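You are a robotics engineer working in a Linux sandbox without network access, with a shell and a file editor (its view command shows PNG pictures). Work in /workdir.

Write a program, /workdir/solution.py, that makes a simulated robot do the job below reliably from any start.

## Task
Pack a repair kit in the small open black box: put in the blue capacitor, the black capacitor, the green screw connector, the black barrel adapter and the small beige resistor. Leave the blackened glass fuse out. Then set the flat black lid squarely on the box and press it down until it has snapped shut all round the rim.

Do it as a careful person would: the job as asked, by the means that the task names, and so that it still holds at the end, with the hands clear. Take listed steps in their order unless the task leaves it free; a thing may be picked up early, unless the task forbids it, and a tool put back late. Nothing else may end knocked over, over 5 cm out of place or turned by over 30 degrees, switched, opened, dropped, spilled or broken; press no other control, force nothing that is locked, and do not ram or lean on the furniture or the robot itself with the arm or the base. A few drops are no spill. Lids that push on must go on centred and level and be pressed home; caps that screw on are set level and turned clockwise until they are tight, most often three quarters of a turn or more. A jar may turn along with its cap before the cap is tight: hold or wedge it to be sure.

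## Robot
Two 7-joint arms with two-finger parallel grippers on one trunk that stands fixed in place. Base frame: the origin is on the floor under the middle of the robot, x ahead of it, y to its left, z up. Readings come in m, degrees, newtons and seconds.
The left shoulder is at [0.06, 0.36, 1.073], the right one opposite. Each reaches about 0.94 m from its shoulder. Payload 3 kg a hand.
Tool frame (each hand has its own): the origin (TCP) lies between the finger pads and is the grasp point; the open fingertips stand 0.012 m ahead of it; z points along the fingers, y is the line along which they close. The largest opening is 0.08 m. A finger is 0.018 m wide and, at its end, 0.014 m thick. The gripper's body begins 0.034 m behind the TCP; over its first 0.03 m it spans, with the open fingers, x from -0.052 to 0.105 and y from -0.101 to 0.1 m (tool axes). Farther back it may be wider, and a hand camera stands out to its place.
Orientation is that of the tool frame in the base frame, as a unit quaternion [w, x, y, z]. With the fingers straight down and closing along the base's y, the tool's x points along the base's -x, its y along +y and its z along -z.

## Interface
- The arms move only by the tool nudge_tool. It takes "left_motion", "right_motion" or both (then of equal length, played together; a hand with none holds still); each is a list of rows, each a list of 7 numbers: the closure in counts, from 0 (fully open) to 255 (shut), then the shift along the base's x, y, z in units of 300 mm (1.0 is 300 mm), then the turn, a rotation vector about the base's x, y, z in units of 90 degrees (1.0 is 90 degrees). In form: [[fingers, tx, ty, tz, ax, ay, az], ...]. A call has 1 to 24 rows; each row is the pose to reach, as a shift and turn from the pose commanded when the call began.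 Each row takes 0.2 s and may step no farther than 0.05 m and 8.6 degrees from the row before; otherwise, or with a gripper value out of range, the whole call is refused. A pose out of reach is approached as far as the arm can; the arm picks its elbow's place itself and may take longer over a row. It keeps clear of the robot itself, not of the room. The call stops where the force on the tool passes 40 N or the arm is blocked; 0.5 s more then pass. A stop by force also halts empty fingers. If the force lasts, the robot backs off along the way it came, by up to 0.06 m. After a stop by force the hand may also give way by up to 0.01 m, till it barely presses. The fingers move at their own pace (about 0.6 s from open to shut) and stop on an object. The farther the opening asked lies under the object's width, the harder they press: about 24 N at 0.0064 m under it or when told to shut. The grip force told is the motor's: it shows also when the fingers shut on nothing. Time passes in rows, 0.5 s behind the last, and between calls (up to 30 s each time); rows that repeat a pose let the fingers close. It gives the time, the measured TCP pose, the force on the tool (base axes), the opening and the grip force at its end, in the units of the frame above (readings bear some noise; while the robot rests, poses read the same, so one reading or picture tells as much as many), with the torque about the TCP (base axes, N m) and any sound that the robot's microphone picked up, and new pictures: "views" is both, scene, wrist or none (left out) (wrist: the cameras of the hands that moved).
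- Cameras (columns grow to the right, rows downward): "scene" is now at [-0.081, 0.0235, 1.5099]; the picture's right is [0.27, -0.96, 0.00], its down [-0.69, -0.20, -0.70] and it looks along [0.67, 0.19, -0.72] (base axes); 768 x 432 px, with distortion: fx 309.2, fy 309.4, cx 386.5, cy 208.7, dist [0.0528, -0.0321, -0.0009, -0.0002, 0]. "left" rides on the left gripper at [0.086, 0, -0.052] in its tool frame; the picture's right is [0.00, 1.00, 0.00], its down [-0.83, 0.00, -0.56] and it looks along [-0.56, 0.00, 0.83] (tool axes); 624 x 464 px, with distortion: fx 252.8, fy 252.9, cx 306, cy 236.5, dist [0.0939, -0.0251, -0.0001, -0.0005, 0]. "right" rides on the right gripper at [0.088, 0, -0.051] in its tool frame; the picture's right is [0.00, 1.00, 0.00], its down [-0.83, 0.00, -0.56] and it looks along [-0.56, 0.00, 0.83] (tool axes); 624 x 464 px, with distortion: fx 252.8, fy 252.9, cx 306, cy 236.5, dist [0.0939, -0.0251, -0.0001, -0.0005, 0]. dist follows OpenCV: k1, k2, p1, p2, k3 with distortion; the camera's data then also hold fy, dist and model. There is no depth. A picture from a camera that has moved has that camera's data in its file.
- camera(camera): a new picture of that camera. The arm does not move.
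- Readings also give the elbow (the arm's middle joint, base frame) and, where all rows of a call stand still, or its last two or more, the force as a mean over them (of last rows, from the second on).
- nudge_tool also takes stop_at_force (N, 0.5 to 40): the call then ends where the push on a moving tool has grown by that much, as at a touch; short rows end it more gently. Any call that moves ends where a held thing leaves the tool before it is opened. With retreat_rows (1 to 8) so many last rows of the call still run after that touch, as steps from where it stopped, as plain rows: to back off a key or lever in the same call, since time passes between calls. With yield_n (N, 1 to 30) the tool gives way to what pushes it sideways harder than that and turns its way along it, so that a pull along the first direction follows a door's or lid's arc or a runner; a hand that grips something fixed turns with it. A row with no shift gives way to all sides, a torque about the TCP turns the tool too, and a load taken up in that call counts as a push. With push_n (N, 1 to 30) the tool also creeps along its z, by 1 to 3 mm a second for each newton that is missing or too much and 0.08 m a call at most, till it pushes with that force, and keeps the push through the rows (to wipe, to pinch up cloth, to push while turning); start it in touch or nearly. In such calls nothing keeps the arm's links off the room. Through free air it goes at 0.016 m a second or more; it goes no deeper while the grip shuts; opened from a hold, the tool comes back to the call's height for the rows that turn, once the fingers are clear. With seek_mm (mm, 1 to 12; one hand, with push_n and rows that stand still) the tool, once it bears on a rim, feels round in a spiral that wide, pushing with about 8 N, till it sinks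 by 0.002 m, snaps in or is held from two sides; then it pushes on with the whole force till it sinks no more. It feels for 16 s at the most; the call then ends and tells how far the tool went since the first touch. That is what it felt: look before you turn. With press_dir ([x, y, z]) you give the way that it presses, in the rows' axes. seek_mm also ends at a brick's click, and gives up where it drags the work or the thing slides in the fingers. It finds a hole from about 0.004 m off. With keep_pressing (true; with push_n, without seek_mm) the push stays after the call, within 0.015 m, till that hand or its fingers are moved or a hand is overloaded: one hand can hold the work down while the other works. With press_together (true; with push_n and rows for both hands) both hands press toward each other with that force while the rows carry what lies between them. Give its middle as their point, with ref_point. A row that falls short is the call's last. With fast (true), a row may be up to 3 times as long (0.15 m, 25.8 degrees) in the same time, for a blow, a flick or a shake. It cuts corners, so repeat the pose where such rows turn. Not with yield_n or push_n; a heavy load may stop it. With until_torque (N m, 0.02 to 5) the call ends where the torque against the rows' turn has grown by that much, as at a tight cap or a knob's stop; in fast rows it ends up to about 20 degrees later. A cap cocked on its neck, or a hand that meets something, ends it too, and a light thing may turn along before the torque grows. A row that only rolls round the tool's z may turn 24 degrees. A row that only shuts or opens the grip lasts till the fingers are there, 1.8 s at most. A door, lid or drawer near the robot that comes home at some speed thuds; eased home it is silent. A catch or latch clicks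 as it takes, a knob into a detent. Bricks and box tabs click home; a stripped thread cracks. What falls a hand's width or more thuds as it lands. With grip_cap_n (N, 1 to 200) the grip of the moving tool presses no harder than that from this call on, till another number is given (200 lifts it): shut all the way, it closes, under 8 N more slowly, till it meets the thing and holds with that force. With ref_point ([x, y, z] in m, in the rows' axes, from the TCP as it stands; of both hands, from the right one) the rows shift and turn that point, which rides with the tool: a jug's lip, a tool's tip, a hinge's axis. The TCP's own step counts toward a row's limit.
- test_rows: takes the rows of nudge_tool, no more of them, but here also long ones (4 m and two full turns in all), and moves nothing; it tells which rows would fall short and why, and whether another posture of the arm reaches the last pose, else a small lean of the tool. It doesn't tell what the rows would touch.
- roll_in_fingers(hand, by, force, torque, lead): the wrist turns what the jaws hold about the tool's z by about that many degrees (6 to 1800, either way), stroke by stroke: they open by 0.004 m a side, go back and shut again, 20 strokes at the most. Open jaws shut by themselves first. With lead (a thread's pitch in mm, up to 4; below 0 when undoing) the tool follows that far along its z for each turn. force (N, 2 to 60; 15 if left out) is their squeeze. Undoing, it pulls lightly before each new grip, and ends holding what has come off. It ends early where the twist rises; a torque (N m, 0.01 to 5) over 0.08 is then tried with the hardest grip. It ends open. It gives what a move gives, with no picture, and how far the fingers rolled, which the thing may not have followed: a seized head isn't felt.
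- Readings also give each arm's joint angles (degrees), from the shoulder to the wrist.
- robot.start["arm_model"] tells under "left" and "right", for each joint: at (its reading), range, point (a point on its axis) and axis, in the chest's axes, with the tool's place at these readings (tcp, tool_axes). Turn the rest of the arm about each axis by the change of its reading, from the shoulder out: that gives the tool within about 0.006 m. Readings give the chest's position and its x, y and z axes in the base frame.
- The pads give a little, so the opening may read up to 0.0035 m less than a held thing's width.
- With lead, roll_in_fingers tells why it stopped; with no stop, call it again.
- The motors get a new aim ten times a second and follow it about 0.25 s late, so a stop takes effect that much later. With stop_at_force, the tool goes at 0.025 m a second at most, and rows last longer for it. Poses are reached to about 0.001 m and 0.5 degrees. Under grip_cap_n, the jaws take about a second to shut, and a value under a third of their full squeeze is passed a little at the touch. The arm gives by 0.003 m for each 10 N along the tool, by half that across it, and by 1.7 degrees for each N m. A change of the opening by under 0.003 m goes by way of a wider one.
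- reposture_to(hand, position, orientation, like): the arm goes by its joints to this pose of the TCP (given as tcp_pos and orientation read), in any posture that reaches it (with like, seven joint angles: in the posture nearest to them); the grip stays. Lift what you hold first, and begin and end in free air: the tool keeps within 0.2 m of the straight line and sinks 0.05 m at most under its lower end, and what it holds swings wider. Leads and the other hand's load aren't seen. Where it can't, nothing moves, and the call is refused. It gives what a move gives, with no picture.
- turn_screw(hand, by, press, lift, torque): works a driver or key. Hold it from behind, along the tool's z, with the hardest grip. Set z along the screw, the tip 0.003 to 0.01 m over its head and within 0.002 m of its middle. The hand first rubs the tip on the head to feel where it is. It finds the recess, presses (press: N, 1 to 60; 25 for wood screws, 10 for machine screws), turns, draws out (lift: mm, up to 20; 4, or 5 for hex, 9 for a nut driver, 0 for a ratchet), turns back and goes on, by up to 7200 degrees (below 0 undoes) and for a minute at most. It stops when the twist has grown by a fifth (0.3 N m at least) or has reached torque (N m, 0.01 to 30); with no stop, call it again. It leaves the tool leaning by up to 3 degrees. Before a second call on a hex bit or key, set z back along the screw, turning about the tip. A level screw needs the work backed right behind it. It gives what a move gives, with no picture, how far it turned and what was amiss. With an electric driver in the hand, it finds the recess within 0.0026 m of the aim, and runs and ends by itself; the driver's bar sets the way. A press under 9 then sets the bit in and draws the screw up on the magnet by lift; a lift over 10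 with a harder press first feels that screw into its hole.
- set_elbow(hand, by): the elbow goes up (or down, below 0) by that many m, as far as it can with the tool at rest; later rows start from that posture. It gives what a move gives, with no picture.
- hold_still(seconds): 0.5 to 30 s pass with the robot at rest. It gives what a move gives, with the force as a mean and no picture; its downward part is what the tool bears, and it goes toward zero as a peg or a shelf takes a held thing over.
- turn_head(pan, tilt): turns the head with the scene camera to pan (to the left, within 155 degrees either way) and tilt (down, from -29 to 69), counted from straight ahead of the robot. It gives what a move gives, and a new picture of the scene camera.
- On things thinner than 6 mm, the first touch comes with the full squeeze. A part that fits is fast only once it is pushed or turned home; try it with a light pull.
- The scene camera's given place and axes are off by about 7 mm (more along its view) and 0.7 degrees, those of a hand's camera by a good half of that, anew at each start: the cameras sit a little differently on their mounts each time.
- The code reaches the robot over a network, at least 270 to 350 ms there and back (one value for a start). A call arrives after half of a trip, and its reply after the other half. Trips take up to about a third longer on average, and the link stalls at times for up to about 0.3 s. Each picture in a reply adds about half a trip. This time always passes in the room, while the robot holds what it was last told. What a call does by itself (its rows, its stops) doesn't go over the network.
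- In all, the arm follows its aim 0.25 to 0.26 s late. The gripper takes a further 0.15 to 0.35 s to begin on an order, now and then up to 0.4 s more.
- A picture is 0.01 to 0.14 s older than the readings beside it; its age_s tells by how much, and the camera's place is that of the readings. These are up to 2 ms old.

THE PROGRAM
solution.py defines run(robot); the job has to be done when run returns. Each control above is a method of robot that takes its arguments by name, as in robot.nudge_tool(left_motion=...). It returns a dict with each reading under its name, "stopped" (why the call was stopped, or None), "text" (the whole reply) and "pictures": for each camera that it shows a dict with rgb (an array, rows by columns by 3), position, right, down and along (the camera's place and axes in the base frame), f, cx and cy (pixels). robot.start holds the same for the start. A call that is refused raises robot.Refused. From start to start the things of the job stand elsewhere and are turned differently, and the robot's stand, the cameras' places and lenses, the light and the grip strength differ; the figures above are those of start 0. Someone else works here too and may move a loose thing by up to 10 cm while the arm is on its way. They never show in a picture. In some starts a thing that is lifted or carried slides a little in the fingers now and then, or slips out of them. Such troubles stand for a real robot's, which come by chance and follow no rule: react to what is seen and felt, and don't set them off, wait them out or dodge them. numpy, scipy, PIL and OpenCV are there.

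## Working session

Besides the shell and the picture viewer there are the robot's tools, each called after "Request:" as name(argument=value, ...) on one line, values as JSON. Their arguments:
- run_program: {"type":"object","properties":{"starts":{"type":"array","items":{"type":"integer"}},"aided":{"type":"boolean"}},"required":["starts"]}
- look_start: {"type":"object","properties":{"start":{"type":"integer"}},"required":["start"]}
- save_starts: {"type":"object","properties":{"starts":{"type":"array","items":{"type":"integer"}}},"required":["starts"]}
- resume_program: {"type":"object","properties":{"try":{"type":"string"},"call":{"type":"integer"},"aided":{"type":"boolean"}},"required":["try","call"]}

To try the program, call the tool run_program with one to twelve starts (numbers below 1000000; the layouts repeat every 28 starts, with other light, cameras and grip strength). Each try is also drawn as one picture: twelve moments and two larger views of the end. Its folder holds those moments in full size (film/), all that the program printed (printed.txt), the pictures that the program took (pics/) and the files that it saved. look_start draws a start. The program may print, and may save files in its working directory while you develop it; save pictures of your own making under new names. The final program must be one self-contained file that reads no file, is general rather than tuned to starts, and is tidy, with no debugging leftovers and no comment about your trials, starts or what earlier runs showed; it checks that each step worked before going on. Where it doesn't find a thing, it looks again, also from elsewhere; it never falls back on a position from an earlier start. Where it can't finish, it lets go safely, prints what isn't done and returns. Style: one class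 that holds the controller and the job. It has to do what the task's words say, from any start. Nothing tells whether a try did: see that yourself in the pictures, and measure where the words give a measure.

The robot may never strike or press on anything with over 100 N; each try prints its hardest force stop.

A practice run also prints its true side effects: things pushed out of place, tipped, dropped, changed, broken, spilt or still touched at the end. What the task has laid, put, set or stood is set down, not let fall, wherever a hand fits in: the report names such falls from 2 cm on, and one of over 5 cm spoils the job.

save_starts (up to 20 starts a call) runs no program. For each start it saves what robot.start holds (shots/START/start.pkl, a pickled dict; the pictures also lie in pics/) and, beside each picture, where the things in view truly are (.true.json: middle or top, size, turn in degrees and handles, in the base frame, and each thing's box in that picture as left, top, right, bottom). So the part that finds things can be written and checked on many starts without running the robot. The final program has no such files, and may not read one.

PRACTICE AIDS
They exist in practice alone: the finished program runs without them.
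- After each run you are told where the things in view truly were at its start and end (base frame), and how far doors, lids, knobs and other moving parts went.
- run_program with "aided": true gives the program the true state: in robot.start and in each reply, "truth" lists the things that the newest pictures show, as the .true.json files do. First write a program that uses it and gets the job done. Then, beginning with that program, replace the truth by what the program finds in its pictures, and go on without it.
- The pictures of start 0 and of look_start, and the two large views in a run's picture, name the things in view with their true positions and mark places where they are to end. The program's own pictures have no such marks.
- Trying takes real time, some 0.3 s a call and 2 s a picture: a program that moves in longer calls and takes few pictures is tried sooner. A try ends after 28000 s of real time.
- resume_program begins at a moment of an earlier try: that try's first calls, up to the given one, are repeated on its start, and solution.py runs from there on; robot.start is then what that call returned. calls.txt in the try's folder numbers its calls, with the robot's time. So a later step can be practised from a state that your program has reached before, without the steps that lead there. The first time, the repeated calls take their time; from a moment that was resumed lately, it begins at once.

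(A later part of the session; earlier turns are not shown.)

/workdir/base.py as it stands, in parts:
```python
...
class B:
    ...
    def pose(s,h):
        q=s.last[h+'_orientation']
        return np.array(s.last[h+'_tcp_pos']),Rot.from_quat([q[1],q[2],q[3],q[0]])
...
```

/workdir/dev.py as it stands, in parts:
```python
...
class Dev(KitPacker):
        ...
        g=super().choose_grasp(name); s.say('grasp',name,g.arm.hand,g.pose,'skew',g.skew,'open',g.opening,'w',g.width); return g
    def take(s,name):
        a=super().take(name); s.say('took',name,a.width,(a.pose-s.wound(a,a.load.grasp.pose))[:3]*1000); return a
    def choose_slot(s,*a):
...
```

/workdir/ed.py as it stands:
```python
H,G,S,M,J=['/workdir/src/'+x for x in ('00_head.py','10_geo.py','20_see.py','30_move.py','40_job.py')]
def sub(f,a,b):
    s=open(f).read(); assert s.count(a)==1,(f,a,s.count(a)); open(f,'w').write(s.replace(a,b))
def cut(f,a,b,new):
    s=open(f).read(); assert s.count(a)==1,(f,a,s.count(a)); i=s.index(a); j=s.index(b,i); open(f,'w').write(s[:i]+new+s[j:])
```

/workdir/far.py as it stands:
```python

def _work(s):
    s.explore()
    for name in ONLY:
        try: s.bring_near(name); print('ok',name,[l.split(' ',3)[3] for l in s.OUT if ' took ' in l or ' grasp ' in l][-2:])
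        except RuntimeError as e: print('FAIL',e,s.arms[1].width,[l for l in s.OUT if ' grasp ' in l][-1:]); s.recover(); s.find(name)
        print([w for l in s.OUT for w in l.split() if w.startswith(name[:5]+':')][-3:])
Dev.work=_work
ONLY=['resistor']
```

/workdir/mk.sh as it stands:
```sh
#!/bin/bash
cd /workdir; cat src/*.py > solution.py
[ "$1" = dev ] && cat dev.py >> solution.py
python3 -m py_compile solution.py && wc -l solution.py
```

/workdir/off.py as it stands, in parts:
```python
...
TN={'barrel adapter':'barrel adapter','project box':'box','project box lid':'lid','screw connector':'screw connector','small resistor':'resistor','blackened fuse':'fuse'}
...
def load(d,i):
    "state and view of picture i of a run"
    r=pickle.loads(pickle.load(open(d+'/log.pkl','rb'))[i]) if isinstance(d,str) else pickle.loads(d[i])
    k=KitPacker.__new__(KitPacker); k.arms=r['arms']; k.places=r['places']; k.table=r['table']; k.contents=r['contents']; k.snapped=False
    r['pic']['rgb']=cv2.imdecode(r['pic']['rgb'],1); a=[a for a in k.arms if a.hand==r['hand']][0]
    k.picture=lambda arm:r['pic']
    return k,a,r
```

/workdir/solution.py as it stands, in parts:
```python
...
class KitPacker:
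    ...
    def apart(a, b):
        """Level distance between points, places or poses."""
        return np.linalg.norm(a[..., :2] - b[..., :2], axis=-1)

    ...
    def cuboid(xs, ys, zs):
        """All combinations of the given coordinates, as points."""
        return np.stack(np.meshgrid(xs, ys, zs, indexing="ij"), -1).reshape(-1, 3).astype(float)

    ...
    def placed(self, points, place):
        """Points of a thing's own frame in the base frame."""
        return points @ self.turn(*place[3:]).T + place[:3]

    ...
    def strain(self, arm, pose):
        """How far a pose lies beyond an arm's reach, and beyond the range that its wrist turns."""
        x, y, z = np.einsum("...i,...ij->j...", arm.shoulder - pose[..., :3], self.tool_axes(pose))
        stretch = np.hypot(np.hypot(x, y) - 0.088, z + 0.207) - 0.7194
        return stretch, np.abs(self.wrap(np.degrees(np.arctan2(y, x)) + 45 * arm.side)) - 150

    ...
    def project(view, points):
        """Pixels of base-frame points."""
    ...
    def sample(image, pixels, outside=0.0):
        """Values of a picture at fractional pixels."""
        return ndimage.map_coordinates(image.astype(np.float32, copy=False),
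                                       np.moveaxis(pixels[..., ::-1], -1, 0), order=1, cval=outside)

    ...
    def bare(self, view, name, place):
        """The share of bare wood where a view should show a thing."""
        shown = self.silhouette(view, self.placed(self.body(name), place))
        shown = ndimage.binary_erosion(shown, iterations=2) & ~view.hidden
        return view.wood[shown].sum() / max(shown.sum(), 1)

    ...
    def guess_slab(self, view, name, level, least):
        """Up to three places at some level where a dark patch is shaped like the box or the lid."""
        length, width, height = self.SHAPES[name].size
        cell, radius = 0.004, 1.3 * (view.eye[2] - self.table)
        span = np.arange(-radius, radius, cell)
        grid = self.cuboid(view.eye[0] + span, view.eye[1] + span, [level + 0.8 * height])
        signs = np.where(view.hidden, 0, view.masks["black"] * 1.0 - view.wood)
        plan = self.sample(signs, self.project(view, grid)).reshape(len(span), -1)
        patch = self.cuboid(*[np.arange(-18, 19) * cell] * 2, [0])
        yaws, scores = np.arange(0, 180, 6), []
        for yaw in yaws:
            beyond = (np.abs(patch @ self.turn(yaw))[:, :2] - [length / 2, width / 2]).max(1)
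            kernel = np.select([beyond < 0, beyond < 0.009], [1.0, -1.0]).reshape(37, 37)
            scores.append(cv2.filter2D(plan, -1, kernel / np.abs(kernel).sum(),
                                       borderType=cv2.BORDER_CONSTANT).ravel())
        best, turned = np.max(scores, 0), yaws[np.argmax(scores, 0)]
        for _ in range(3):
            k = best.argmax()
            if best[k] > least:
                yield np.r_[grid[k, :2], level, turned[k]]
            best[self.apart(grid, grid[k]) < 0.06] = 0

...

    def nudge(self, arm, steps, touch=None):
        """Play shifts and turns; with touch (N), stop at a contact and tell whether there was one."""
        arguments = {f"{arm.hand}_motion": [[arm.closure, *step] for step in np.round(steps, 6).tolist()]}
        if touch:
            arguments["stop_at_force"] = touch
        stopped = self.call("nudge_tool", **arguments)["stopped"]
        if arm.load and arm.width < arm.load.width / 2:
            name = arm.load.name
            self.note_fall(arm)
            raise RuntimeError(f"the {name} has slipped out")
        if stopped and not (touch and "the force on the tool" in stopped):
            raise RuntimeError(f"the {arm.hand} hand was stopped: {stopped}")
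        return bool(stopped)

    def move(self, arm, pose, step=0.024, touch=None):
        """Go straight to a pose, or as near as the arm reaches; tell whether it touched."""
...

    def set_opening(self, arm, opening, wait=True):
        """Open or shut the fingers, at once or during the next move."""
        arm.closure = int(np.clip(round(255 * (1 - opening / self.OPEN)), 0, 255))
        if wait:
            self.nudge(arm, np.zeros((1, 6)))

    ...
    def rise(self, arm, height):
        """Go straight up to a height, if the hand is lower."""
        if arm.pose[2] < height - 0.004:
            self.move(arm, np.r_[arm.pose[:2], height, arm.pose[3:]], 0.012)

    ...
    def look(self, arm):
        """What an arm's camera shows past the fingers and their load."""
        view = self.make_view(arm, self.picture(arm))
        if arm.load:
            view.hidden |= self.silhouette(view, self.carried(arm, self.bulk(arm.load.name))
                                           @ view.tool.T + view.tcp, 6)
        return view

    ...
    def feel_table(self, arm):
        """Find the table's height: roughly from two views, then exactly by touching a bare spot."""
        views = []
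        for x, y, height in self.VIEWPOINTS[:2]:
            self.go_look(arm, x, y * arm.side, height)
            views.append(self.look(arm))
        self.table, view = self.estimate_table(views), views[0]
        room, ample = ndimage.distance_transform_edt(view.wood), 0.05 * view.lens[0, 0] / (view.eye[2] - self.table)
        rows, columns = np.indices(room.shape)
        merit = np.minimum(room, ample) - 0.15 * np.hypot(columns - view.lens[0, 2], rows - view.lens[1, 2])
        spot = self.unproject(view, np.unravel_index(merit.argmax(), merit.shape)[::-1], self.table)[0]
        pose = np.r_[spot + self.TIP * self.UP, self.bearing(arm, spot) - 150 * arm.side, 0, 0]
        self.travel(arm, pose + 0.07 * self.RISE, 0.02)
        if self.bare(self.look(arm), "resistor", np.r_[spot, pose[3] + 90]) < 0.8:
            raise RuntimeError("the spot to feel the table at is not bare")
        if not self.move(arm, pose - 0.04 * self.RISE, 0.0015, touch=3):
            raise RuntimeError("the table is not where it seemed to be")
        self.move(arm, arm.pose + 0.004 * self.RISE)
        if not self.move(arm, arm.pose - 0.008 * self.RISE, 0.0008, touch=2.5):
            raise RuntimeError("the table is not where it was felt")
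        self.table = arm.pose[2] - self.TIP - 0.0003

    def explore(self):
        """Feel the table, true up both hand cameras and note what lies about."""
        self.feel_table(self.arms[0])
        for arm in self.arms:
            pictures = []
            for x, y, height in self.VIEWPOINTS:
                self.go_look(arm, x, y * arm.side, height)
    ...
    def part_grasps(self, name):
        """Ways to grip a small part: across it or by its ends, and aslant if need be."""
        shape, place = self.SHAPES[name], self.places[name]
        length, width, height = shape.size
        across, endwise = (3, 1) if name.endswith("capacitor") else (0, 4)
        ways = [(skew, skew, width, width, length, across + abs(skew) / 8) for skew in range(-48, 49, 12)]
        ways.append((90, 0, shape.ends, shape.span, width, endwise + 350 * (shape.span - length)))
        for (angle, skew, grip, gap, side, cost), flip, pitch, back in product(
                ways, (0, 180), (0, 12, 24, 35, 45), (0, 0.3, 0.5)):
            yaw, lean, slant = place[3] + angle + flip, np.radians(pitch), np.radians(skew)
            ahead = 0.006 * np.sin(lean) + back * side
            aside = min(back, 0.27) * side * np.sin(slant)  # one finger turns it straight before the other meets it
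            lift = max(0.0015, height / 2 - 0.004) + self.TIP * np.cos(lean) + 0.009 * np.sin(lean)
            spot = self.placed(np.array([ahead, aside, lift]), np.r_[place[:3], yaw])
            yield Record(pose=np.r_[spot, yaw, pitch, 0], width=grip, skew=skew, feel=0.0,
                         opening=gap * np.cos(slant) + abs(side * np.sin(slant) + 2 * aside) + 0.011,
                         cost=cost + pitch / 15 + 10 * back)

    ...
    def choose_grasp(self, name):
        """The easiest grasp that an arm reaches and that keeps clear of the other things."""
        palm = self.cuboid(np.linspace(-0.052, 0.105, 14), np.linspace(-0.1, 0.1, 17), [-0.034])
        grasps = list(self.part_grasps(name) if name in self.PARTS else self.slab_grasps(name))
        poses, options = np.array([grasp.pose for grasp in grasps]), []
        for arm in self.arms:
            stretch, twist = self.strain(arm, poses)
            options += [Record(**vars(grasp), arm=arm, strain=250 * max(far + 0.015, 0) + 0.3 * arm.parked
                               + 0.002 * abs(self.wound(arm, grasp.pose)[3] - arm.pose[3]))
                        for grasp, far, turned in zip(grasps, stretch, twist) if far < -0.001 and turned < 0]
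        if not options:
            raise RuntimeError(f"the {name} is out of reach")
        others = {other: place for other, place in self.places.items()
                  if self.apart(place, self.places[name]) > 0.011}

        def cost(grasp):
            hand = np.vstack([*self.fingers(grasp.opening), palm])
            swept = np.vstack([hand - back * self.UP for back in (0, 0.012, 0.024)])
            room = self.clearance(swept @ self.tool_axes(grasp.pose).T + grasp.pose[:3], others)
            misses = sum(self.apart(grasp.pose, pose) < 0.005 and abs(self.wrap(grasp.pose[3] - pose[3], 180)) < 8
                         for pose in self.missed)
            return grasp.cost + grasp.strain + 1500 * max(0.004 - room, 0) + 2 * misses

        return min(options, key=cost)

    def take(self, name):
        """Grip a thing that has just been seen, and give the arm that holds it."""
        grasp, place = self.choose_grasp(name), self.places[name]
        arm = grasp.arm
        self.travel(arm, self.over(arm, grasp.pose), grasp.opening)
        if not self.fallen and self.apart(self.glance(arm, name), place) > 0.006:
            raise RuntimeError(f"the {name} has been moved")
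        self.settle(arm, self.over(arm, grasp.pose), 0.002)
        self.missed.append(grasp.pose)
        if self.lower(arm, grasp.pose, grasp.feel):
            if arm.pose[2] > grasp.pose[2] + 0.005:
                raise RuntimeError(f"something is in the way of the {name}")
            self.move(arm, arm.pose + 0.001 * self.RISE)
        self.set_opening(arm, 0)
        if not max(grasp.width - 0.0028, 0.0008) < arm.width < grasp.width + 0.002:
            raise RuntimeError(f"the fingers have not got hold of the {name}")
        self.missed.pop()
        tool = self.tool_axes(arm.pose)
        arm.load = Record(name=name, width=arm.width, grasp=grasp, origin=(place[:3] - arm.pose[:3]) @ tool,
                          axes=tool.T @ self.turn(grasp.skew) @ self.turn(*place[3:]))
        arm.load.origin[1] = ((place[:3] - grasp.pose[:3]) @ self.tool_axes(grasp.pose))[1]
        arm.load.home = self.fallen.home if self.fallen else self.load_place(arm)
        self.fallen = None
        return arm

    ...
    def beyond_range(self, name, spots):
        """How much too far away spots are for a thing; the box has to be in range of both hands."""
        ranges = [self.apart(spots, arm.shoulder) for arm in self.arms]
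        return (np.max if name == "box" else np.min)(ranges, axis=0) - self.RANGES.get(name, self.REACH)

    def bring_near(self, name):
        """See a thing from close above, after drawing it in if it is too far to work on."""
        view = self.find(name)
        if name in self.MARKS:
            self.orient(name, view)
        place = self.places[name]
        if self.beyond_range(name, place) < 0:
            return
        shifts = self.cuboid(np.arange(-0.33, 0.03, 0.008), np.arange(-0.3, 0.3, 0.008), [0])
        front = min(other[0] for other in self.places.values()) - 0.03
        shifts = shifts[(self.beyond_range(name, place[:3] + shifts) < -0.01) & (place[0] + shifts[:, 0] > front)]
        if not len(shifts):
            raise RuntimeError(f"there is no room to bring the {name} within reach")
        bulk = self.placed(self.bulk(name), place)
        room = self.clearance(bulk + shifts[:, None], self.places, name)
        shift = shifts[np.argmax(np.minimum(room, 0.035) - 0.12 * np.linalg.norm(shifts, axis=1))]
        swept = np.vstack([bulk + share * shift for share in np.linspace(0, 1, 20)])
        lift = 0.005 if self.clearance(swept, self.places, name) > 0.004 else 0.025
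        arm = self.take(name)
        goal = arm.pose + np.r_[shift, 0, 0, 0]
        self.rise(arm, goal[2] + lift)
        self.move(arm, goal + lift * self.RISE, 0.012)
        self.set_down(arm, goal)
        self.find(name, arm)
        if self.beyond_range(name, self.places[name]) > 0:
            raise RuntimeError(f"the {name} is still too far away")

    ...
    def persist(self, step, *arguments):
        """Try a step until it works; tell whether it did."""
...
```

View /workdir/tmp/a.png

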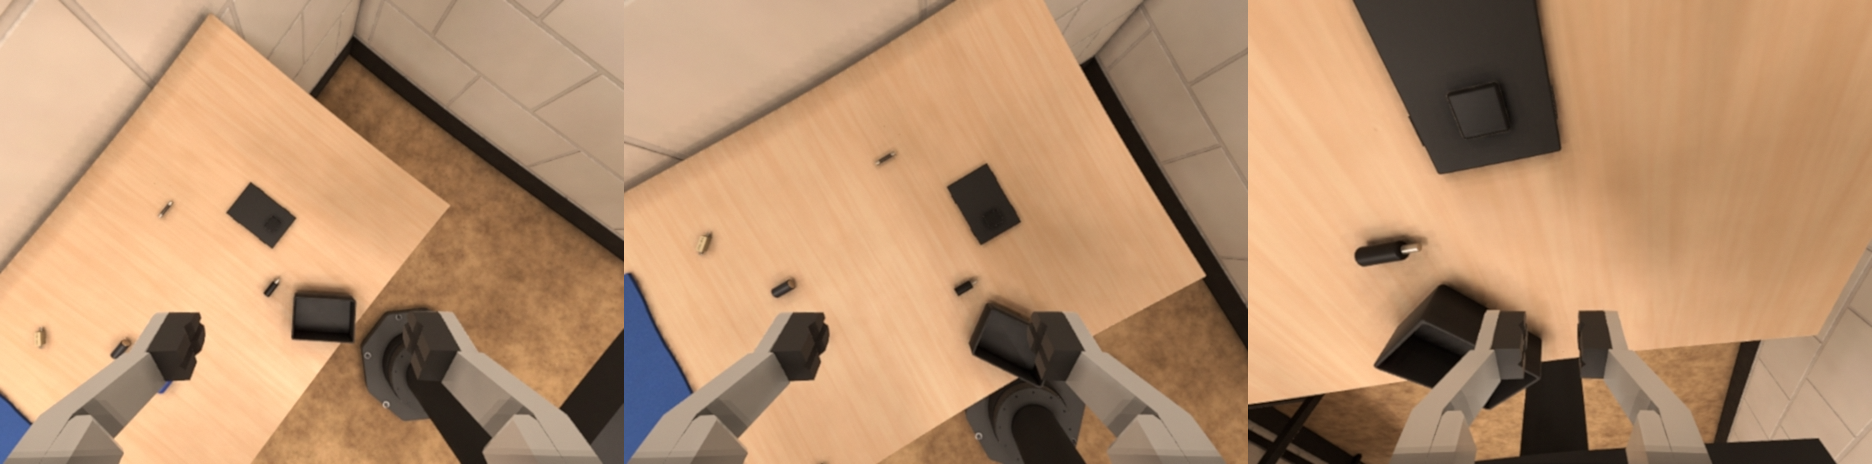

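```bash
cd /workdir && python3 - <<'E'
from ed import *
# table touch is checked afterwards
sub(M,'''        if self.bare(self.look(arm), "resistor", np.r_[spot, pose[3] + 90]) < 0.8:
            raise RuntimeError("the spot to feel the table at is not bare")
''','')
sub(M,'''        self.table = arm.pose[2] - self.TIP - 0.0003
''','''        self.table = arm.pose[2] - self.TIP - 0.0003
        span = np.linspace(-1, 1, 15)
        touched = self.placed(self.cuboid(0.02 * span, 0.032 * span, [-self.TIP]), arm.pose)
        self.rise(arm, self.table + 0.1)
        view = self.look(arm)
        if self.sample(view.wood | view.hidden, self.project(view, touched)).mean() < 0.97:
            raise RuntimeError("the spot where the table was felt is not bare")
''')
# gentle grips
sub(M,'''    def nudge(self, arm, steps, touch=None):
        """Play shifts and turns; with touch (N), stop at a contact and tell whether there was one."""
        arguments = {f"{arm.hand}_motion": [[arm.closure, *step] for step in np.round(steps, 6).tolist()]}
''','''    def nudge(self, arm, steps, touch=None, **arguments):
        """Play shifts and turns; with touch (N), stop at a contact and tell whether there was one."""
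        arguments[f"{arm.hand}_motion"] = [[arm.closure, *step] for step in np.round(steps, 6).tolist()]
''')
sub(M,'''    def set_opening(self, arm, opening, wait=True):
        """Open or shut the fingers, at once or during the next move."""''','''    def set_opening(self, arm, opening, wait=True, gently=False):
        """Open or shut the fingers, at once or during the next move."""''')
sub(M,'self.nudge(arm, np.zeros((1, 6)))','self.nudge(arm, np.zeros((1, 6)), grip_cap_n=4 if gently else 200)')
sub(M,'''        for _ in range(3):
            excess = np.maximum(self.strain(arm, path[1:])[0] + 0.002, 0) / self.apart(path[1:], arm.shoulder)
''','''        spare = 0.0 if touch else 0.002
        for _ in range(3):
            excess = np.maximum(self.strain(arm, path[1:])[0] + spare, 0) / self.apart(path[1:], arm.shoulder)
''')
sub(J,"ways, (0, 180), (0, 12, 24, 35, 45), (0, 0.3, 0.5)):","ways, (0, 180), (0, 12, 24, 35, 45), backs):")
sub(J,'''        for (angle, skew, grip, gap, side, cost), flip''','''        far = self.beyond_range(name, place) > 0
        backs = np.arange(0, 0.85, 0.04) if far else (0, 0.3, 0.5)
        for (angle, skew, grip, gap, side, cost), flip''')
sub(J,"width=grip, skew=skew, feel=0.0,","width=grip, skew=skew, feel=0.0,")
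sub(J,"if far < -0.001 and turned < 0]","if far < 0 and turned < 0]")
sub(J,'''    def take(self, name):
        """Grip a thing that has just been seen, and give the arm that holds it."""''','''    def take(self, name, gently=False):
        """Grip a thing that has just been seen, and give the arm that holds it.

        A gentle grip takes whatever the fingertips catch of it, without squeezing it out.
        """''')
sub(J,'''        self.set_opening(arm, 0)
        if not max(grasp.width - 0.0028, 0.0008) < arm.width < grasp.width + 0.002:
''','''        self.set_opening(arm, 0, gently=gently)
        if arm.width < 0.0008 or not (gently or -0.0028 < arm.width - grasp.width < 0.002):
''')
sub(J,'''        arm = self.take(name)
        goal =''','''        arm = self.take(name, gently=name in self.PARTS)
        goal =''')
s=open('dev.py').read().replace("def take(s,name):\n        a=super().take(name)","def take(s,name,**k):\n        a=super().take(name,**k)"); open('dev.py','w').write(s)
s=open('far.py').read().replace("    s.explore()","    s.persist(s.explore)"); open('far.py','w').write(s)
E
./mk.sh dev; cat far.py >> solution.py; cat tmp/d2.out | cut -c1-900
```

```text
1219 solution.py
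```

Request:
run_program(starts=[28052,28080,28192,28220], aided=true)

```text
start 28052: the program ran to its end; ended at 79 s after 35 calls; force stops 0; side effects: none; picture: runs/045_start28052/film.png
truly, at the start (base frame, m): capacitor middle [0.75, 0.187, 0.748], turned 0.0 degrees; project box middle [0.615, -0.053, 0.756], turned -145.0 degrees; capacitor middle [0.84, 0.188, 0.748], turned 0.0 degrees; screw connector middle [0.594, 0.267, 0.745], turned -63.0 degrees; barrel adapter middle [0.71, -0.038, 0.746], turned 0.0 degrees; small resistor middle [0.95, 0.249, 0.744], turned 130.0 degrees; microfibre cloth middle [0.811, 0.521, 0.743]; project box lid middle [0.8, -0.12, 0.744], turned 0.0 degrees
truly, at the end (base frame, m): capacitor middle [0.75, 0.187, 0.748], turned 0.0 degrees; project box middle [0.615, -0.053, 0.756], turned -145.0 degrees; capacitor middle [0.84, 0.188, 0.748], turned 0.0 degrees; screw connector middle [0.594, 0.267, 0.745], turned -63.0 degrees; barrel adapter middle [0.71, -0.038, 0.746], turned 0.0 degrees; small resistor middle [0.923, 0.242, 0.744], turned 180.0 degrees; microfibre cloth middle [0.811, 0.521, 0.743]; project box lid middle [0.8, -0.12, 0.744], turned 0.0 degrees
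ok resistor ['left [0.9414, 0.2456, 0.7563, 177.0, 45.0, 0.0] skew 48 open 0.0386 w 0.009', '0.0082 [-0.9043, 0.3944, 1.0508]']
['resis:e-0.7,-1.2,-1.0', 'resis:e-0.4,-0.9,5.0', 'resis:e-0.4,-1.0,-3.0']
clock 78 cpu 3 pics 10

start 28080: the program ran to its end; ended at 82 s after 35 calls; force stops 0; side effects: none; picture: runs/045_start28080/film.png
truly, at the start (base frame, m): capacitor middle [0.75, 0.187, 0.748], turned 0.0 degrees; project box middle [0.615, -0.053, 0.756], turned -145.0 degrees; capacitor middle [0.84, 0.188, 0.748], turned 0.0 degrees; screw connector middle [0.594, 0.267, 0.745], turned -63.0 degrees; barrel adapter middle [0.71, -0.038, 0.746], turned 0.0 degrees; small resistor middle [0.95, 0.249, 0.744], turned 130.0 degrees; project box lid middle [0.8, -0.12, 0.744], turned 0.0 degrees; microfibre cloth middle [0.811, 0.521, 0.743]; blackened fuse middle [0.93, -0.03, 0.743], turned 0.0 degrees
truly, at the end (base frame, m): capacitor middle [0.75, 0.187, 0.748], turned 0.0 degrees; project box middle [0.615, -0.053, 0.756], turned -145.0 degrees; capacitor middle [0.84, 0.188, 0.748], turned 0.0 degrees; barrel adapter middle [0.71, -0.038, 0.746], turned 0.0 degrees; small resistor middle [0.923, 0.245, 0.744], turned 178.0 degrees; microfibre cloth middle [0.811, 0.521, 0.743]; project box lid middle [0.8, -0.12, 0.744], turned 0.0 degrees
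ok resistor ['left [0.9422, 0.2485, 0.7564, 177.0, 45.0, 0.0] skew 48 open 0.0373 w 0.009', '0.0081 [-0.5424, 1.9097, -0.1492]']
['resis:e-0.8,1.1,-1.0', 'resis:e-0.3,1.2,-1.0', 'resis:e-1.0,1.6,2.0']
clock 82 cpu 3 pics 10

start 28192: the program ran to its end; ended at 58 s after 25 calls; force stops 0; side effects: none; picture: runs/045_start28192/film.png
truly, at the start (base frame, m): capacitor middle [0.75, 0.187, 0.748], turned 0.0 degrees; project box middle [0.615, -0.053, 0.756], turned -145.0 degrees; capacitor middle [0.84, 0.188, 0.748], turned 0.0 degrees; screw connector middle [0.594, 0.267, 0.745], turned -63.0 degrees; barrel adapter middle [0.71, -0.038, 0.746], turned 0.0 degrees; small resistor middle [0.95, 0.249, 0.744], turned 130.0 degrees; project box lid middle [0.8, -0.12, 0.744], turned 0.0 degrees; microfibre cloth middle [0.811, 0.521, 0.743]
truly, at the end (base frame, m): capacitor middle [0.75, 0.187, 0.748], turned 0.0 degrees; project box middle [0.615, -0.053, 0.756], turned -145.0 degrees; capacitor middle [0.84, 0.188, 0.748], turned 0.0 degrees; screw connector middle [0.594, 0.267, 0.745], turned -63.0 degrees; barrel adapter middle [0.71, -0.038, 0.746], turned 0.0 degrees; small resistor middle [0.907, 0.208, 0.744], turned 130.0 degrees; blackened fuse middle [0.93, -0.03, 0.743], turned 0.0 degrees; project box lid middle [0.8, -0.12, 0.744], turned 0.0 degrees; microfibre cloth middle [0.811, 0.521, 0.743]
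ok resistor []
['resis:e3.6,2.8,5.0', 'resis:e0.4,0.5,-1.0', 'resis:e1.0,1.2,-1.0']
clock 57 cpu 2 pics 9

start 28220: the program ran to its end; ended at 81 s after 37 calls; force stops 1, the hardest at 40 N; side effects: none; picture: runs/045_start28220/film.png
truly, at the start (base frame, m): capacitor middle [0.75, 0.187, 0.748], turned 0.0 degrees; project box middle [0.615, -0.053, 0.756], turned -145.0 degrees; capacitor middle [0.84, 0.188, 0.748], turned 0.0 degrees; screw connector middle [0.594, 0.267, 0.745], turned -63.0 degrees; barrel adapter middle [0.71, -0.038, 0.746], turned 0.0 degrees; small resistor middle [0.95, 0.249, 0.744], turned 130.0 degrees; project box lid middle [0.8, -0.12, 0.744], turned 0.0 degrees
truly, at the end (base frame, m): capacitor middle [0.75, 0.187, 0.748], turned 0.0 degrees; project box middle [0.615, -0.053, 0.756], turned -145.0 degrees; capacitor middle [0.84, 0.188, 0.748], turned 0.0 degrees; barrel adapter middle [0.71, -0.038, 0.746], turned 0.0 degrees; small resistor middle [0.921, 0.248, 0.744], turned 179.0 degrees; microfibre cloth middle [0.811, 0.521, 0.743]; project box lid middle [0.8, -0.12, 0.744], turned 0.0 degrees
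ok resistor ['left [0.942, 0.2475, 0.7563, 177.0, 45.0, 0.0] skew 48 open 0.0373 w 0.009', '0.0081 [-2.0627, 4.5716, -1.2492]']
['resis:e-1.1,0.1,-1.0', 'resis:e-1.0,0.4,-1.0', 'resis:e-1.5,0.0,-2.0']
clock 80 cpu 3 pics 10
```

```bash
cd /workdir && for s in 28220 28080; do grep -E "call|grasp|took|scan [89]" runs/045_start$s/trace.txt | cut -c1-330; done; cat tmp/d2.out | cut -c1-900
```

```text
27   call [] stopped in row 4 (right hand): the force 3 [0.7021, -0.1424, 0.7524, 168.7499, 0.0112, 0.1141] [1.1, -0.5, 0.3] 0.0199
30   call [] stopped in row 7 (right hand): the force 2.5 [0.7017, -0.1422, 0.7523, 168.7499, 0.0112, 0.1141] [-0.1, 0.0, 0.4] 0.0196
56 grasp resistor left [0.942, 0.2475, 0.7563, 177.0, 45.0, 0.0] skew 48 open 0.0373 w 0.009
58   scan 8 resis:e-1.0,0.4,-1.0 [-10, 72, 22, 61, -80, 11, -120]
64   call [] stopped in row 18 (left hand): the force 4 [0.9417, 0.2531, 0.7551, -182.7515, 44.4587, 0.238] [-1.2, 0.5, 0.5] 0.037
69 took resistor 0.0081 [-2.0627, 4.5716, -1.2492]
75   call [] stopped in row 8 (left hand): the force  3 [0.9053, 0.2482, 0.7551, -182.6648, 44.5632, 0.1467] [0.7, -0.5, 0.9] 0.0081
80   scan 9 resis:e-1.5,0.0,-2.0 black:e-0.4,0.6,-3.0 [24, 61, -19, 70, -17, 26, -116]
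26   call [] stopped in row 24 (right hand): the forc 3 [0.7009, -0.1397, 0.7524, 168.7498, -0.3422, 0.0337] [-1.2, -0.7, 1.0] 0.0204
29   call [] stopped in row 9 (right hand): the force 2.5 [0.7007, -0.1396, 0.7524, 168.7498, -0.3422, 0.0337] [-0.4, 0.0, -0.2] 0.0206
58 grasp resistor left [0.9422, 0.2485, 0.7564, 177.0, 45.0, 0.0] skew 48 open 0.0373 w 0.009
60   scan 8 resis:e-0.3,1.2,-1.0 [-2, 68, 8, 64, -62, 4, -125]
70 took resistor 0.0081 [-0.5424, 1.9097, -0.1492]
77   call [] stopped in row 8 (left hand): the force  3 [0.9075, 0.2459, 0.7561, -182.5267, 45.0751, 0.1928] [0.1, 0.3, 1.1] 0.0081
82   scan 9 resis:e-1.0,1.6,2.0 black:e-0.2,1.2,-3.0 [33, 67, -32, 68, 5, 26, -128]
barrel adapter 598 [2.3 7.5 3. ]
black capacitor 578 [2.7 3.  2. ]
blue capacitor 444 [2.7 3.7 3. ]
box 1195 [2.3 2.4 0.6]
fuse 566 [3.3 6.6 3. ]
lid 968 [2.5 2.8 0.3]
resistor 617 [2.8 3.4 6. ]
screw connector 484 [ 2.5  3.5 12. ]
2232 65 Counter({('black capacitor', 'barrel adapter'): 19, ('fuse', 'blackened fuse'): 9, ('fuse', 'small resistor'): 8, ('barrel adapter', 'barrel adapter'): 7, ('black capacitor', 'capacitor'): 6, ('resistor', 'small resistor'): 5, ('screw connector', 'screw connector'): 3, ('fuse', 'screw connector'): 2, ('lid', 'project box'): 2, ('fuse', 'capacitor'): 1, ('resistor', 'capacitor'): 1, ('box', 'project box'): 1, ('blue capacitor', 'capacitor'): 1})
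0.1878118219157706
```

```bash
cd /workdir && python3 - <<'E'
from ed import *
sub(M,'''        spare = 0.0 if touch else 0.002
''','')
sub(M,"[0] + spare, 0)","[0] + 0.0015, 0)")
sub(J,"if far < 0 and turned < 0]","if far < -0.0015 and turned < 0]")
E
./mk.sh dev; cat far.py >> solution.py; sed -i 's/if far < -0.0015 and/if far < -0.009 and/' solution.py
```

```text
1218 solution.py
```

Request:
run_program(starts=[28052,28080,28164,28220], aided=true)

```text
start 28052: the program ran to its end; ended at 73 s after 31 calls; force stops 0; side effects: none; picture: runs/046_start28052/film.png
truly, at the start (base frame, m): capacitor middle [0.75, 0.187, 0.748], turned 0.0 degrees; project box middle [0.615, -0.053, 0.756], turned -145.0 degrees; capacitor middle [0.84, 0.188, 0.748], turned 0.0 degrees; screw connector middle [0.594, 0.267, 0.745], turned -63.0 degrees; barrel adapter middle [0.71, -0.038, 0.746], turned 0.0 degrees; small resistor middle [0.95, 0.249, 0.744], turned 130.0 degrees; microfibre cloth middle [0.811, 0.521, 0.743]; project box lid middle [0.8, -0.12, 0.744], turned 0.0 degrees
truly, at the end (base frame, m): capacitor middle [0.75, 0.187, 0.748], turned 0.0 degrees; project box middle [0.615, -0.053, 0.756], turned -145.0 degrees; capacitor middle [0.84, 0.188, 0.748], turned 0.0 degrees; screw connector middle [0.594, 0.267, 0.745], turned -63.0 degrees; barrel adapter middle [0.71, -0.038, 0.746], turned 0.0 degrees; small resistor middle [0.951, 0.245, 0.744], turned 134.0 degrees; microfibre cloth middle [0.811, 0.521, 0.743]; project box lid middle [0.8, -0.12, 0.744], turned 0.0 degrees
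FAIL the fingers have not got hold of the resistor 0.0 ['56 grasp resistor left [0.9318, 0.2443, 0.7565, 177.0, 45.0, 0.0] skew 48 open 0.0422 w 0.009']
['resis:e-0.6,-1.2,-1.0', 'resis:e-0.4,-0.8,5.0', 'resis:e0.0,-1.1,1.0']
clock 72 cpu 3 pics 10

start 28080: the program ran to its end; ended at 73 s after 31 calls; force stops 0; side effects: none; picture: runs/046_start28080/film.png
truly, at the start (base frame, m): capacitor middle [0.75, 0.187, 0.748], turned 0.0 degrees; project box middle [0.615, -0.053, 0.756], turned -145.0 degrees; capacitor middle [0.84, 0.188, 0.748], turned 0.0 degrees; screw connector middle [0.594, 0.267, 0.745], turned -63.0 degrees; barrel adapter middle [0.71, -0.038, 0.746], turned 0.0 degrees; small resistor middle [0.95, 0.249, 0.744], turned 130.0 degrees; project box lid middle [0.8, -0.12, 0.744], turned 0.0 degrees; microfibre cloth middle [0.811, 0.521, 0.743]; blackened fuse middle [0.93, -0.03, 0.743], turned 0.0 degrees
truly, at the end (base frame, m): capacitor middle [0.75, 0.187, 0.748], turned 0.0 degrees; project box middle [0.615, -0.053, 0.756], turned -145.0 degrees; capacitor middle [0.84, 0.188, 0.748], turned 0.0 degrees; barrel adapter middle [0.71, -0.038, 0.746], turned 0.0 degrees; small resistor middle [0.953, 0.241, 0.744], turned 129.0 degrees; microfibre cloth middle [0.811, 0.521, 0.743]; project box lid middle [0.8, -0.12, 0.744], turned 0.0 degrees
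FAIL the fingers have not got hold of the resistor 0.0001 ['56 grasp resistor left [0.9323, 0.2466, 0.7564, 177.0, 45.0, 0.0] skew 48 open 0.0422 w 0.009']
['resis:e-0.9,1.2,-1.0', 'resis:e-0.5,1.7,5.0', 'resis:e-1.0,0.5,0.0']
clock 72 cpu 3 pics 10

start 28164: the program ran to its end; ended at 85 s after 38 calls; force stops 0; side effects: none; picture: runs/046_start28164/film.png
truly, at the start (base frame, m): capacitor middle [0.75, 0.187, 0.748], turned 0.0 degrees; project box middle [0.615, -0.053, 0.756], turned -145.0 degrees; capacitor middle [0.84, 0.188, 0.748], turned 0.0 degrees; screw connector middle [0.594, 0.267, 0.745], turned -63.0 degrees; barrel adapter middle [0.71, -0.038, 0.746], turned 0.0 degrees; small resistor middle [0.95, 0.249, 0.744], turned 130.0 degrees; project box lid middle [0.8, -0.12, 0.744], turned 0.0 degrees; blackened fuse middle [0.93, -0.03, 0.743], turned 0.0 degrees
truly, at the end (base frame, m): capacitor middle [0.75, 0.187, 0.748], turned 0.0 degrees; project box middle [0.615, -0.053, 0.756], turned -145.0 degrees; capacitor middle [0.84, 0.188, 0.748], turned 0.0 degrees; screw connector middle [0.594, 0.267, 0.745], turned -63.0 degrees; barrel adapter middle [0.71, -0.038, 0.746], turned 0.0 degrees; small resistor middle [0.952, 0.241, 0.744], turned 133.0 degrees; microfibre cloth middle [0.811, 0.521, 0.743]; project box lid middle [0.8, -0.12, 0.744], turned 0.0 degrees
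FAIL the fingers have not got hold of the resistor 0.0003 ['68 grasp resistor left [0.9319, 0.2467, 0.7565, 177.0, 45.0, 0.0] skew 48 open 0.0422 w 0.009']
['resis:e0.4,1.1,-1.0', 'resis:e0.7,1.4,-1.0', 'resis:e0.8,0.7,-1.0']
clock 84 cpu 4 pics 13

start 28220: the program ran to its end; ended at 80 s after 35 calls; force stops 0; side effects: none; picture: runs/046_start28220/film.png
truly, at the start (base frame, m): capacitor middle [0.75, 0.187, 0.748], turned 0.0 degrees; project box middle [0.615, -0.053, 0.756], turned -145.0 degrees; capacitor middle [0.84, 0.188, 0.748], turned 0.0 degrees; screw connector middle [0.594, 0.267, 0.745], turned -63.0 degrees; barrel adapter middle [0.71, -0.038, 0.746], turned 0.0 degrees; small resistor middle [0.95, 0.249, 0.744], turned 130.0 degrees; project box lid middle [0.8, -0.12, 0.744], turned 0.0 degrees
truly, at the end (base frame, m): capacitor middle [0.75, 0.187, 0.748], turned 0.0 degrees; project box middle [0.615, -0.053, 0.756], turned -145.0 degrees; capacitor middle [0.84, 0.188, 0.748], turned 0.0 degrees; barrel adapter middle [0.71, -0.038, 0.746], turned 0.0 degrees; small resistor middle [0.974, 0.241, 0.744], turned 122.0 degrees; microfibre cloth middle [0.811, 0.521, 0.743]; project box lid middle [0.8, -0.12, 0.744], turned 0.0 degrees
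FAIL the resistor has slipped out 0.0 ['55 grasp resistor left [0.9321, 0.248, 0.7563, 171.0, 45.0, 0.0] skew 36 open 0.0382 w 0.009']
['resis:e-0.6,0.6,5.0', 'resis:e-0.8,-0.4,-2.0', 'resis:e-1.1,-0.1,-2.0']
clock 79 cpu 3 pics 11
```

```bash
cd /workdir && cat > mv.py <<'E'
from off import *
n=0
for d in sorted(glob.glob('runs/0[1-4]*')):
    if not glob.glob(d+'/log.pkl'): continue
    try: L=[pickle.loads(x) for x in pickle.load(open(d+'/log.pkl','rb'))]
    except Exception: continue
    if not L or not L[0].get('truth'): continue
    n+=1; last={}; tr=open(d+'/trace.txt').read().split('\n')
    for r in L:
        for t in r['truth']:
            nm=TN.get(t['name'])
            if not nm: continue
            c=np.array(t['centre'][:2])
            if nm in last and np.linalg.norm(c-last[nm])>0.025:
                took=[l for l in tr if ('took '+nm) in l and float(l.split()[0])<r['clock']]
                far=lambda c:min(np.hypot(c[0]-.06,c[1]-y) for y in (.36,-.36))
                if not took: print(d[5:],nm[:5],np.round(last[nm],2),np.round(c-last[nm],3),'%.3f>%.3f'%(far(last[nm]),far(c)),int(r['clock']))
            last[nm]=c
print(n)
E
python3 mv.py
```

```text
016_start1 box [0.87 0.1 ] [-0.046 -0.06 ] 0.849>0.827 52
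026_start11 box [0.8  0.02] [ 0.085 -0.019] 0.816>0.901 13
026_start12 box [ 0.81 -0.02] [ 0.089 -0.006] 0.823>0.903 55
026_start17 screw [ 0.66 -0.1 ] [-0.039  0.035] 0.652>0.632 121
026_start6 resis [0.58 0.3 ] [0.007 0.058] 0.527>0.530 175
028_start26 resis [0.76 0.02] [-0.042  0.058] 0.779>0.717 100
030_start14 screw [0.78 0.02] [-0.03  -0.067] 0.791>0.757 223
034_start107 box [0.72 0.04] [0.062 0.008] 0.729>0.783 44
043_start613452 box [0.84 0.04] [0.054 0.021] 0.846>0.889 56
044_start28052 resis [0.95 0.25] [-0.006 -0.06 ] 0.897>0.900 53
044_start28052 resis [0.94 0.19] [-0.004 -0.04 ] 0.900>0.905 55
044_start28080 resis [0.95 0.25] [ 0.034 -0.01 ] 0.897>0.932 73
044_start28192 box [ 0.62 -0.05] [ 0.043 -0.085] 0.634>0.638 29
044_start28220 box [ 0.62 -0.05] [0.029 0.091] 0.634>0.667 14
044_start28220 resis [0.95 0.25] [ 0.063 -0.088] 0.897>0.974 80
045_start28192 resis [0.95 0.25] [-0.043 -0.041] 0.897>0.861 55
83
```

```bash
cd /workdir && python3 - <<'E'
from ed import *
sub(J,"backs = np.arange(0, 0.85, 0.04) if far else (0, 0.3, 0.5)","backs, back_cost = (np.arange(0, 0.6, 0.03), 40) if far else ((0, 0.3, 0.5), 10)")
sub(J,"pitch / 15 + 10 * back)","pitch / 15 + back_cost * back)")
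sub(J,'across it or by its ends, and aslant if need be."""\n        shape','across it or by its ends, and aslant or off its middle if need be."""\n        shape')
E
./mk.sh dev; cat far.py >> solution.py
```

```text
1218 solution.py
```

Request:
run_program(starts=[765432,28052,28080,28192,28220,28248,28276,28304], aided=true)

```text
start 765432: the program ran to its end; ended at 80 s after 36 calls; force stops 0; side effects: none; picture: runs/047_start765432/film.png
truly, at the start (base frame, m): capacitor middle [0.75, 0.187, 0.748], turned 0.0 degrees; project box middle [0.615, -0.053, 0.756], turned -145.0 degrees; capacitor middle [0.84, 0.188, 0.748], turned 0.0 degrees; screw connector middle [0.594, 0.267, 0.745], turned -63.0 degrees; barrel adapter middle [0.71, -0.038, 0.746], turned 0.0 degrees; small resistor middle [0.95, 0.249, 0.744], turned 130.0 degrees; project box lid middle [0.8, -0.12, 0.744], turned 0.0 degrees; microfibre cloth middle [0.811, 0.521, 0.743]
truly, at the end (base frame, m): capacitor middle [0.75, 0.187, 0.748], turned 0.0 degrees; project box middle [0.615, -0.053, 0.756], turned -145.0 degrees; capacitor middle [0.84, 0.188, 0.748], turned 0.0 degrees; barrel adapter middle [0.71, -0.038, 0.746], turned 0.0 degrees; small resistor middle [0.921, 0.243, 0.744], turned 179.0 degrees; microfibre cloth middle [0.811, 0.521, 0.743]; project box lid middle [0.8, -0.12, 0.744], turned 0.0 degrees
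ok resistor ['left [0.9402, 0.2475, 0.7563, 177.0, 45.0, 0.0] skew 48 open 0.0412 w 0.009', '0.0086 [0.2611, -0.2663, 0.9508]']
['resis:e-0.0,1.9,-1.0', 'resis:e0.5,2.1,-1.0', 'resis:e-0.7,2.0,-2.0']
clock 80 cpu 3 pics 10

start 28052: the program ran to its end; ended at 75 s after 33 calls; force stops 0; side effects: none; picture: runs/047_start28052/film.png
truly, at the start (base frame, m): capacitor middle [0.75, 0.187, 0.748], turned 0.0 degrees; project box middle [0.615, -0.053, 0.756], turned -145.0 degrees; capacitor middle [0.84, 0.188, 0.748], turned 0.0 degrees; screw connector middle [0.594, 0.267, 0.745], turned -63.0 degrees; barrel adapter middle [0.71, -0.038, 0.746], turned 0.0 degrees; small resistor middle [0.95, 0.249, 0.744], turned 130.0 degrees; microfibre cloth middle [0.811, 0.521, 0.743]; project box lid middle [0.8, -0.12, 0.744], turned 0.0 degrees
truly, at the end (base frame, m): capacitor middle [0.75, 0.187, 0.748], turned 0.0 degrees; project box middle [0.615, -0.053, 0.756], turned -145.0 degrees; capacitor middle [0.84, 0.188, 0.748], turned 0.0 degrees; screw connector middle [0.594, 0.267, 0.745], turned -63.0 degrees; barrel adapter middle [0.71, -0.038, 0.746], turned 0.0 degrees; small resistor middle [1.056, 0.305, 0.744], turned 98.0 degrees; microfibre cloth middle [0.811, 0.521, 0.743]
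FAIL the fingers have not got hold of the resistor 0.0 ['54 grasp resistor left [0.9398, 0.2443, 0.7564, 177.0, 45.0, 0.0] skew 48 open 0.0412 w 0.009']
['resis:e-0.4,-0.9,5.0', 'resis:e-0.3,-0.6,1.0', 'resis:e-0.7,-1.2,-2.0']
clock 74 cpu 3 pics 11

start 28080: the program ran to its end; ended at 81 s after 35 calls; force stops 0; side effects: none; picture: runs/047_start28080/film.png
truly, at the start (base frame, m): capacitor middle [0.75, 0.187, 0.748], turned 0.0 degrees; project box middle [0.615, -0.053, 0.756], turned -145.0 degrees; capacitor middle [0.84, 0.188, 0.748], turned 0.0 degrees; screw connector middle [0.594, 0.267, 0.745], turned -63.0 degrees; barrel adapter middle [0.71, -0.038, 0.746], turned 0.0 degrees; small resistor middle [0.95, 0.249, 0.744], turned 130.0 degrees; project box lid middle [0.8, -0.12, 0.744], turned 0.0 degrees; microfibre cloth middle [0.811, 0.521, 0.743]; blackened fuse middle [0.93, -0.03, 0.743], turned 0.0 degrees
truly, at the end (base frame, m): capacitor middle [0.75, 0.187, 0.748], turned 0.0 degrees; project box middle [0.615, -0.053, 0.756], turned -145.0 degrees; capacitor middle [0.84, 0.188, 0.748], turned 0.0 degrees; barrel adapter middle [0.71, -0.038, 0.746], turned 0.0 degrees; small resistor middle [0.924, 0.242, 0.744], turned 177.0 degrees; microfibre cloth middle [0.811, 0.521, 0.743]; project box lid middle [0.8, -0.12, 0.744], turned 0.0 degrees
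ok resistor ['left [0.9401, 0.2471, 0.7563, 177.0, 45.0, 0.0] skew 48 open 0.0402 w 0.009', '0.0085 [-0.5747, 0.0907, 0.1508]']
['resis:e-0.9,1.1,-1.0', 'resis:e-0.6,1.7,5.0', 'resis:e-0.9,1.4,0.0']
clock 80 cpu 3 pics 10

start 28192: the program ran to its end; ended at 79 s after 35 calls; force stops 0; side effects: none; picture: runs/047_start28192/film.png
truly, at the start (base frame, m): capacitor middle [0.75, 0.187, 0.748], turned 0.0 degrees; project box middle [0.615, -0.053, 0.756], turned -145.0 degrees; capacitor middle [0.84, 0.188, 0.748], turned 0.0 degrees; screw connector middle [0.594, 0.267, 0.745], turned -63.0 degrees; barrel adapter middle [0.71, -0.038, 0.746], turned 0.0 degrees; small resistor middle [0.95, 0.249, 0.744], turned 130.0 degrees; project box lid middle [0.8, -0.12, 0.744], turned 0.0 degrees; microfibre cloth middle [0.811, 0.521, 0.743]
truly, at the end (base frame, m): capacitor middle [0.75, 0.187, 0.748], turned 0.0 degrees; project box middle [0.615, -0.053, 0.756], turned -145.0 degrees; capacitor middle [0.84, 0.188, 0.748], turned 0.0 degrees; screw connector middle [0.594, 0.267, 0.745], turned -63.0 degrees; barrel adapter middle [0.71, -0.038, 0.746], turned 0.0 degrees; small resistor middle [0.922, 0.241, 0.744], turned 176.0 degrees; microfibre cloth middle [0.811, 0.521, 0.743]; project box lid middle [0.8, -0.12, 0.744], turned 0.0 degrees
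ok resistor ['left [0.9403, 0.2463, 0.7564, 177.0, 45.0, 0.0] skew 48 open 0.0422 w 0.009', '0.0079 [-0.5179, 0.1905, -0.7492]']
['resis:e0.7,1.2,-1.0', 'resis:e1.8,0.7,5.0', 'resis:e1.0,1.5,1.0']
clock 78 cpu 3 pics 10

start 28220: the program ran to its end; ended at 75 s after 34 calls; force stops 0; side effects: none; picture: runs/047_start28220/film.png
truly, at the start (base frame, m): capacitor middle [0.75, 0.187, 0.748], turned 0.0 degrees; project box middle [0.615, -0.053, 0.756], turned -145.0 degrees; capacitor middle [0.84, 0.188, 0.748], turned 0.0 degrees; screw connector middle [0.594, 0.267, 0.745], turned -63.0 degrees; barrel adapter middle [0.71, -0.038, 0.746], turned 0.0 degrees; small resistor middle [0.95, 0.249, 0.744], turned 130.0 degrees; project box lid middle [0.8, -0.12, 0.744], turned 0.0 degrees
truly, at the end (base frame, m): capacitor middle [0.75, 0.187, 0.748], turned 0.0 degrees; project box middle [0.615, -0.053, 0.756], turned -145.0 degrees; capacitor middle [0.84, 0.188, 0.748], turned 0.0 degrees; barrel adapter middle [0.71, -0.038, 0.746], turned 0.0 degrees; small resistor middle [0.992, 0.259, 0.744], turned -142.0 degrees; microfibre cloth middle [0.811, 0.521, 0.743]; project box lid middle [0.8, -0.12, 0.744], turned 0.0 degrees
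FAIL the fingers have not got hold of the resistor 0.0 ['56 grasp resistor left [0.9402, 0.2457, 0.7564, 177.0, 45.0, 0.0] skew 48 open 0.0402 w 0.009']
['resis:e-0.6,0.5,-1.0', 'resis:e-1.3,0.6,-2.0', 'resis:e-1.1,0.4,1.0']
clock 75 cpu 3 pics 11

start 28248: the program ran to its end; ended at 79 s after 36 calls; force stops 1, the hardest at 40 N; side effects: none; picture: runs/047_start28248/film.png
truly, at the start (base frame, m): capacitor middle [0.75, 0.187, 0.748], turned 0.0 degrees; project box middle [0.615, -0.053, 0.756], turned -145.0 degrees; capacitor middle [0.84, 0.188, 0.748], turned 0.0 degrees; screw connector middle [0.594, 0.267, 0.745], turned -63.0 degrees; barrel adapter middle [0.71, -0.038, 0.746], turned 0.0 degrees; small resistor middle [0.95, 0.249, 0.744], turned 130.0 degrees; microfibre cloth middle [0.811, 0.521, 0.743]; project box lid middle [0.8, -0.12, 0.744], turned 0.0 degrees
truly, at the end (base frame, m): capacitor middle [0.75, 0.187, 0.748], turned 0.0 degrees; project box middle [0.615, -0.053, 0.756], turned -145.0 degrees; capacitor middle [0.84, 0.188, 0.748], turned 0.0 degrees; screw connector middle [0.594, 0.267, 0.745], turned -63.0 degrees; barrel adapter middle [0.71, -0.038, 0.746], turned 0.0 degrees; small resistor middle [0.923, 0.241, 0.744], turned 178.0 degrees; microfibre cloth middle [0.811, 0.521, 0.743]; project box lid middle [0.8, -0.12, 0.744], turned 0.0 degrees
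ok resistor ['left [0.94, 0.2445, 0.7562, 177.0, 45.0, 0.0] skew 48 open 0.0422 w 0.009', '0.0079 [-1.5838, 1.5682, -0.2492]']
['resis:e1.0,-0.6,-1.0', 'resis:e1.8,-1.1,5.0', 'resis:e2.1,-0.6,-1.0']
clock 78 cpu 3 pics 10

start 28276: the program ran to its end; ended at 78 s after 36 calls; force stops 0; side effects: none; picture: runs/047_start28276/film.png
truly, at the start (base frame, m): capacitor middle [0.75, 0.187, 0.748], turned 0.0 degrees; project box middle [0.615, -0.053, 0.756], turned -145.0 degrees; capacitor middle [0.84, 0.188, 0.748], turned 0.0 degrees; screw connector middle [0.594, 0.267, 0.745], turned -63.0 degrees; barrel adapter middle [0.71, -0.038, 0.746], turned 0.0 degrees; small resistor middle [0.95, 0.249, 0.744], turned 130.0 degrees; project box lid middle [0.8, -0.12, 0.744], turned 0.0 degrees
truly, at the end (base frame, m): capacitor middle [0.75, 0.187, 0.748], turned 0.0 degrees; project box middle [0.621, -0.148, 0.756], turned -143.0 degrees; capacitor middle [0.84, 0.188, 0.748], turned 0.0 degrees; barrel adapter middle [0.71, -0.038, 0.746], turned 0.0 degrees; small resistor middle [0.924, 0.242, 0.744], turned 178.0 degrees; microfibre cloth middle [0.811, 0.521, 0.743]; project box lid middle [0.8, -0.12, 0.744], turned 0.0 degrees
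ok resistor ['left [0.9403, 0.2458, 0.7562, 177.0, 45.0, 0.0] skew 48 open 0.0422 w 0.009', '0.0079 [0.032, 1.2338, 0.1508]']
['resis:e1.3,0.6,-1.0', 'resis:e1.7,0.8,-1.0', 'resis:e0.9,0.3,-1.0']
clock 78 cpu 3 pics 10

start 28304: the program ran to its end; ended at 77 s after 33 calls; force stops 0; side effects: none; picture: runs/047_start28304/film.png
truly, at the start (base frame, m): capacitor middle [0.75, 0.187, 0.748], turned 0.0 degrees; project box middle [0.615, -0.053, 0.756], turned -145.0 degrees; capacitor middle [0.84, 0.188, 0.748], turned 0.0 degrees; screw connector middle [0.594, 0.267, 0.745], turned -63.0 degrees; barrel adapter middle [0.71, -0.038, 0.746], turned 0.0 degrees; small resistor middle [0.95, 0.249, 0.744], turned 130.0 degrees; project box lid middle [0.8, -0.12, 0.744], turned 0.0 degrees
truly, at the end (base frame, m): capacitor middle [0.75, 0.187, 0.748], turned 0.0 degrees; project box middle [0.615, -0.053, 0.756], turned -145.0 degrees; capacitor middle [0.84, 0.188, 0.748], turned 0.0 degrees; screw connector middle [0.594, 0.267, 0.745], turned -63.0 degrees; barrel adapter middle [0.71, -0.038, 0.746], turned 0.0 degrees; small resistor middle [0.983, 0.235, 0.744], turned 169.0 degrees; microfibre cloth middle [0.811, 0.521, 0.743]; project box lid middle [0.8, -0.12, 0.744], turned 0.0 degrees
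FAIL the fingers have not got hold of the resistor 0.0002 ['56 grasp resistor left [0.9402, 0.2458, 0.7563, 177.0, 45.0, 0.0] skew 48 open 0.0402 w 0.009']
['resis:e-0.3,0.1,5.0', 'resis:e-0.1,-0.4,-88.0', 'resis:e-0.6,0.2,-88.0']
clock 76 cpu 3 pics 11
```

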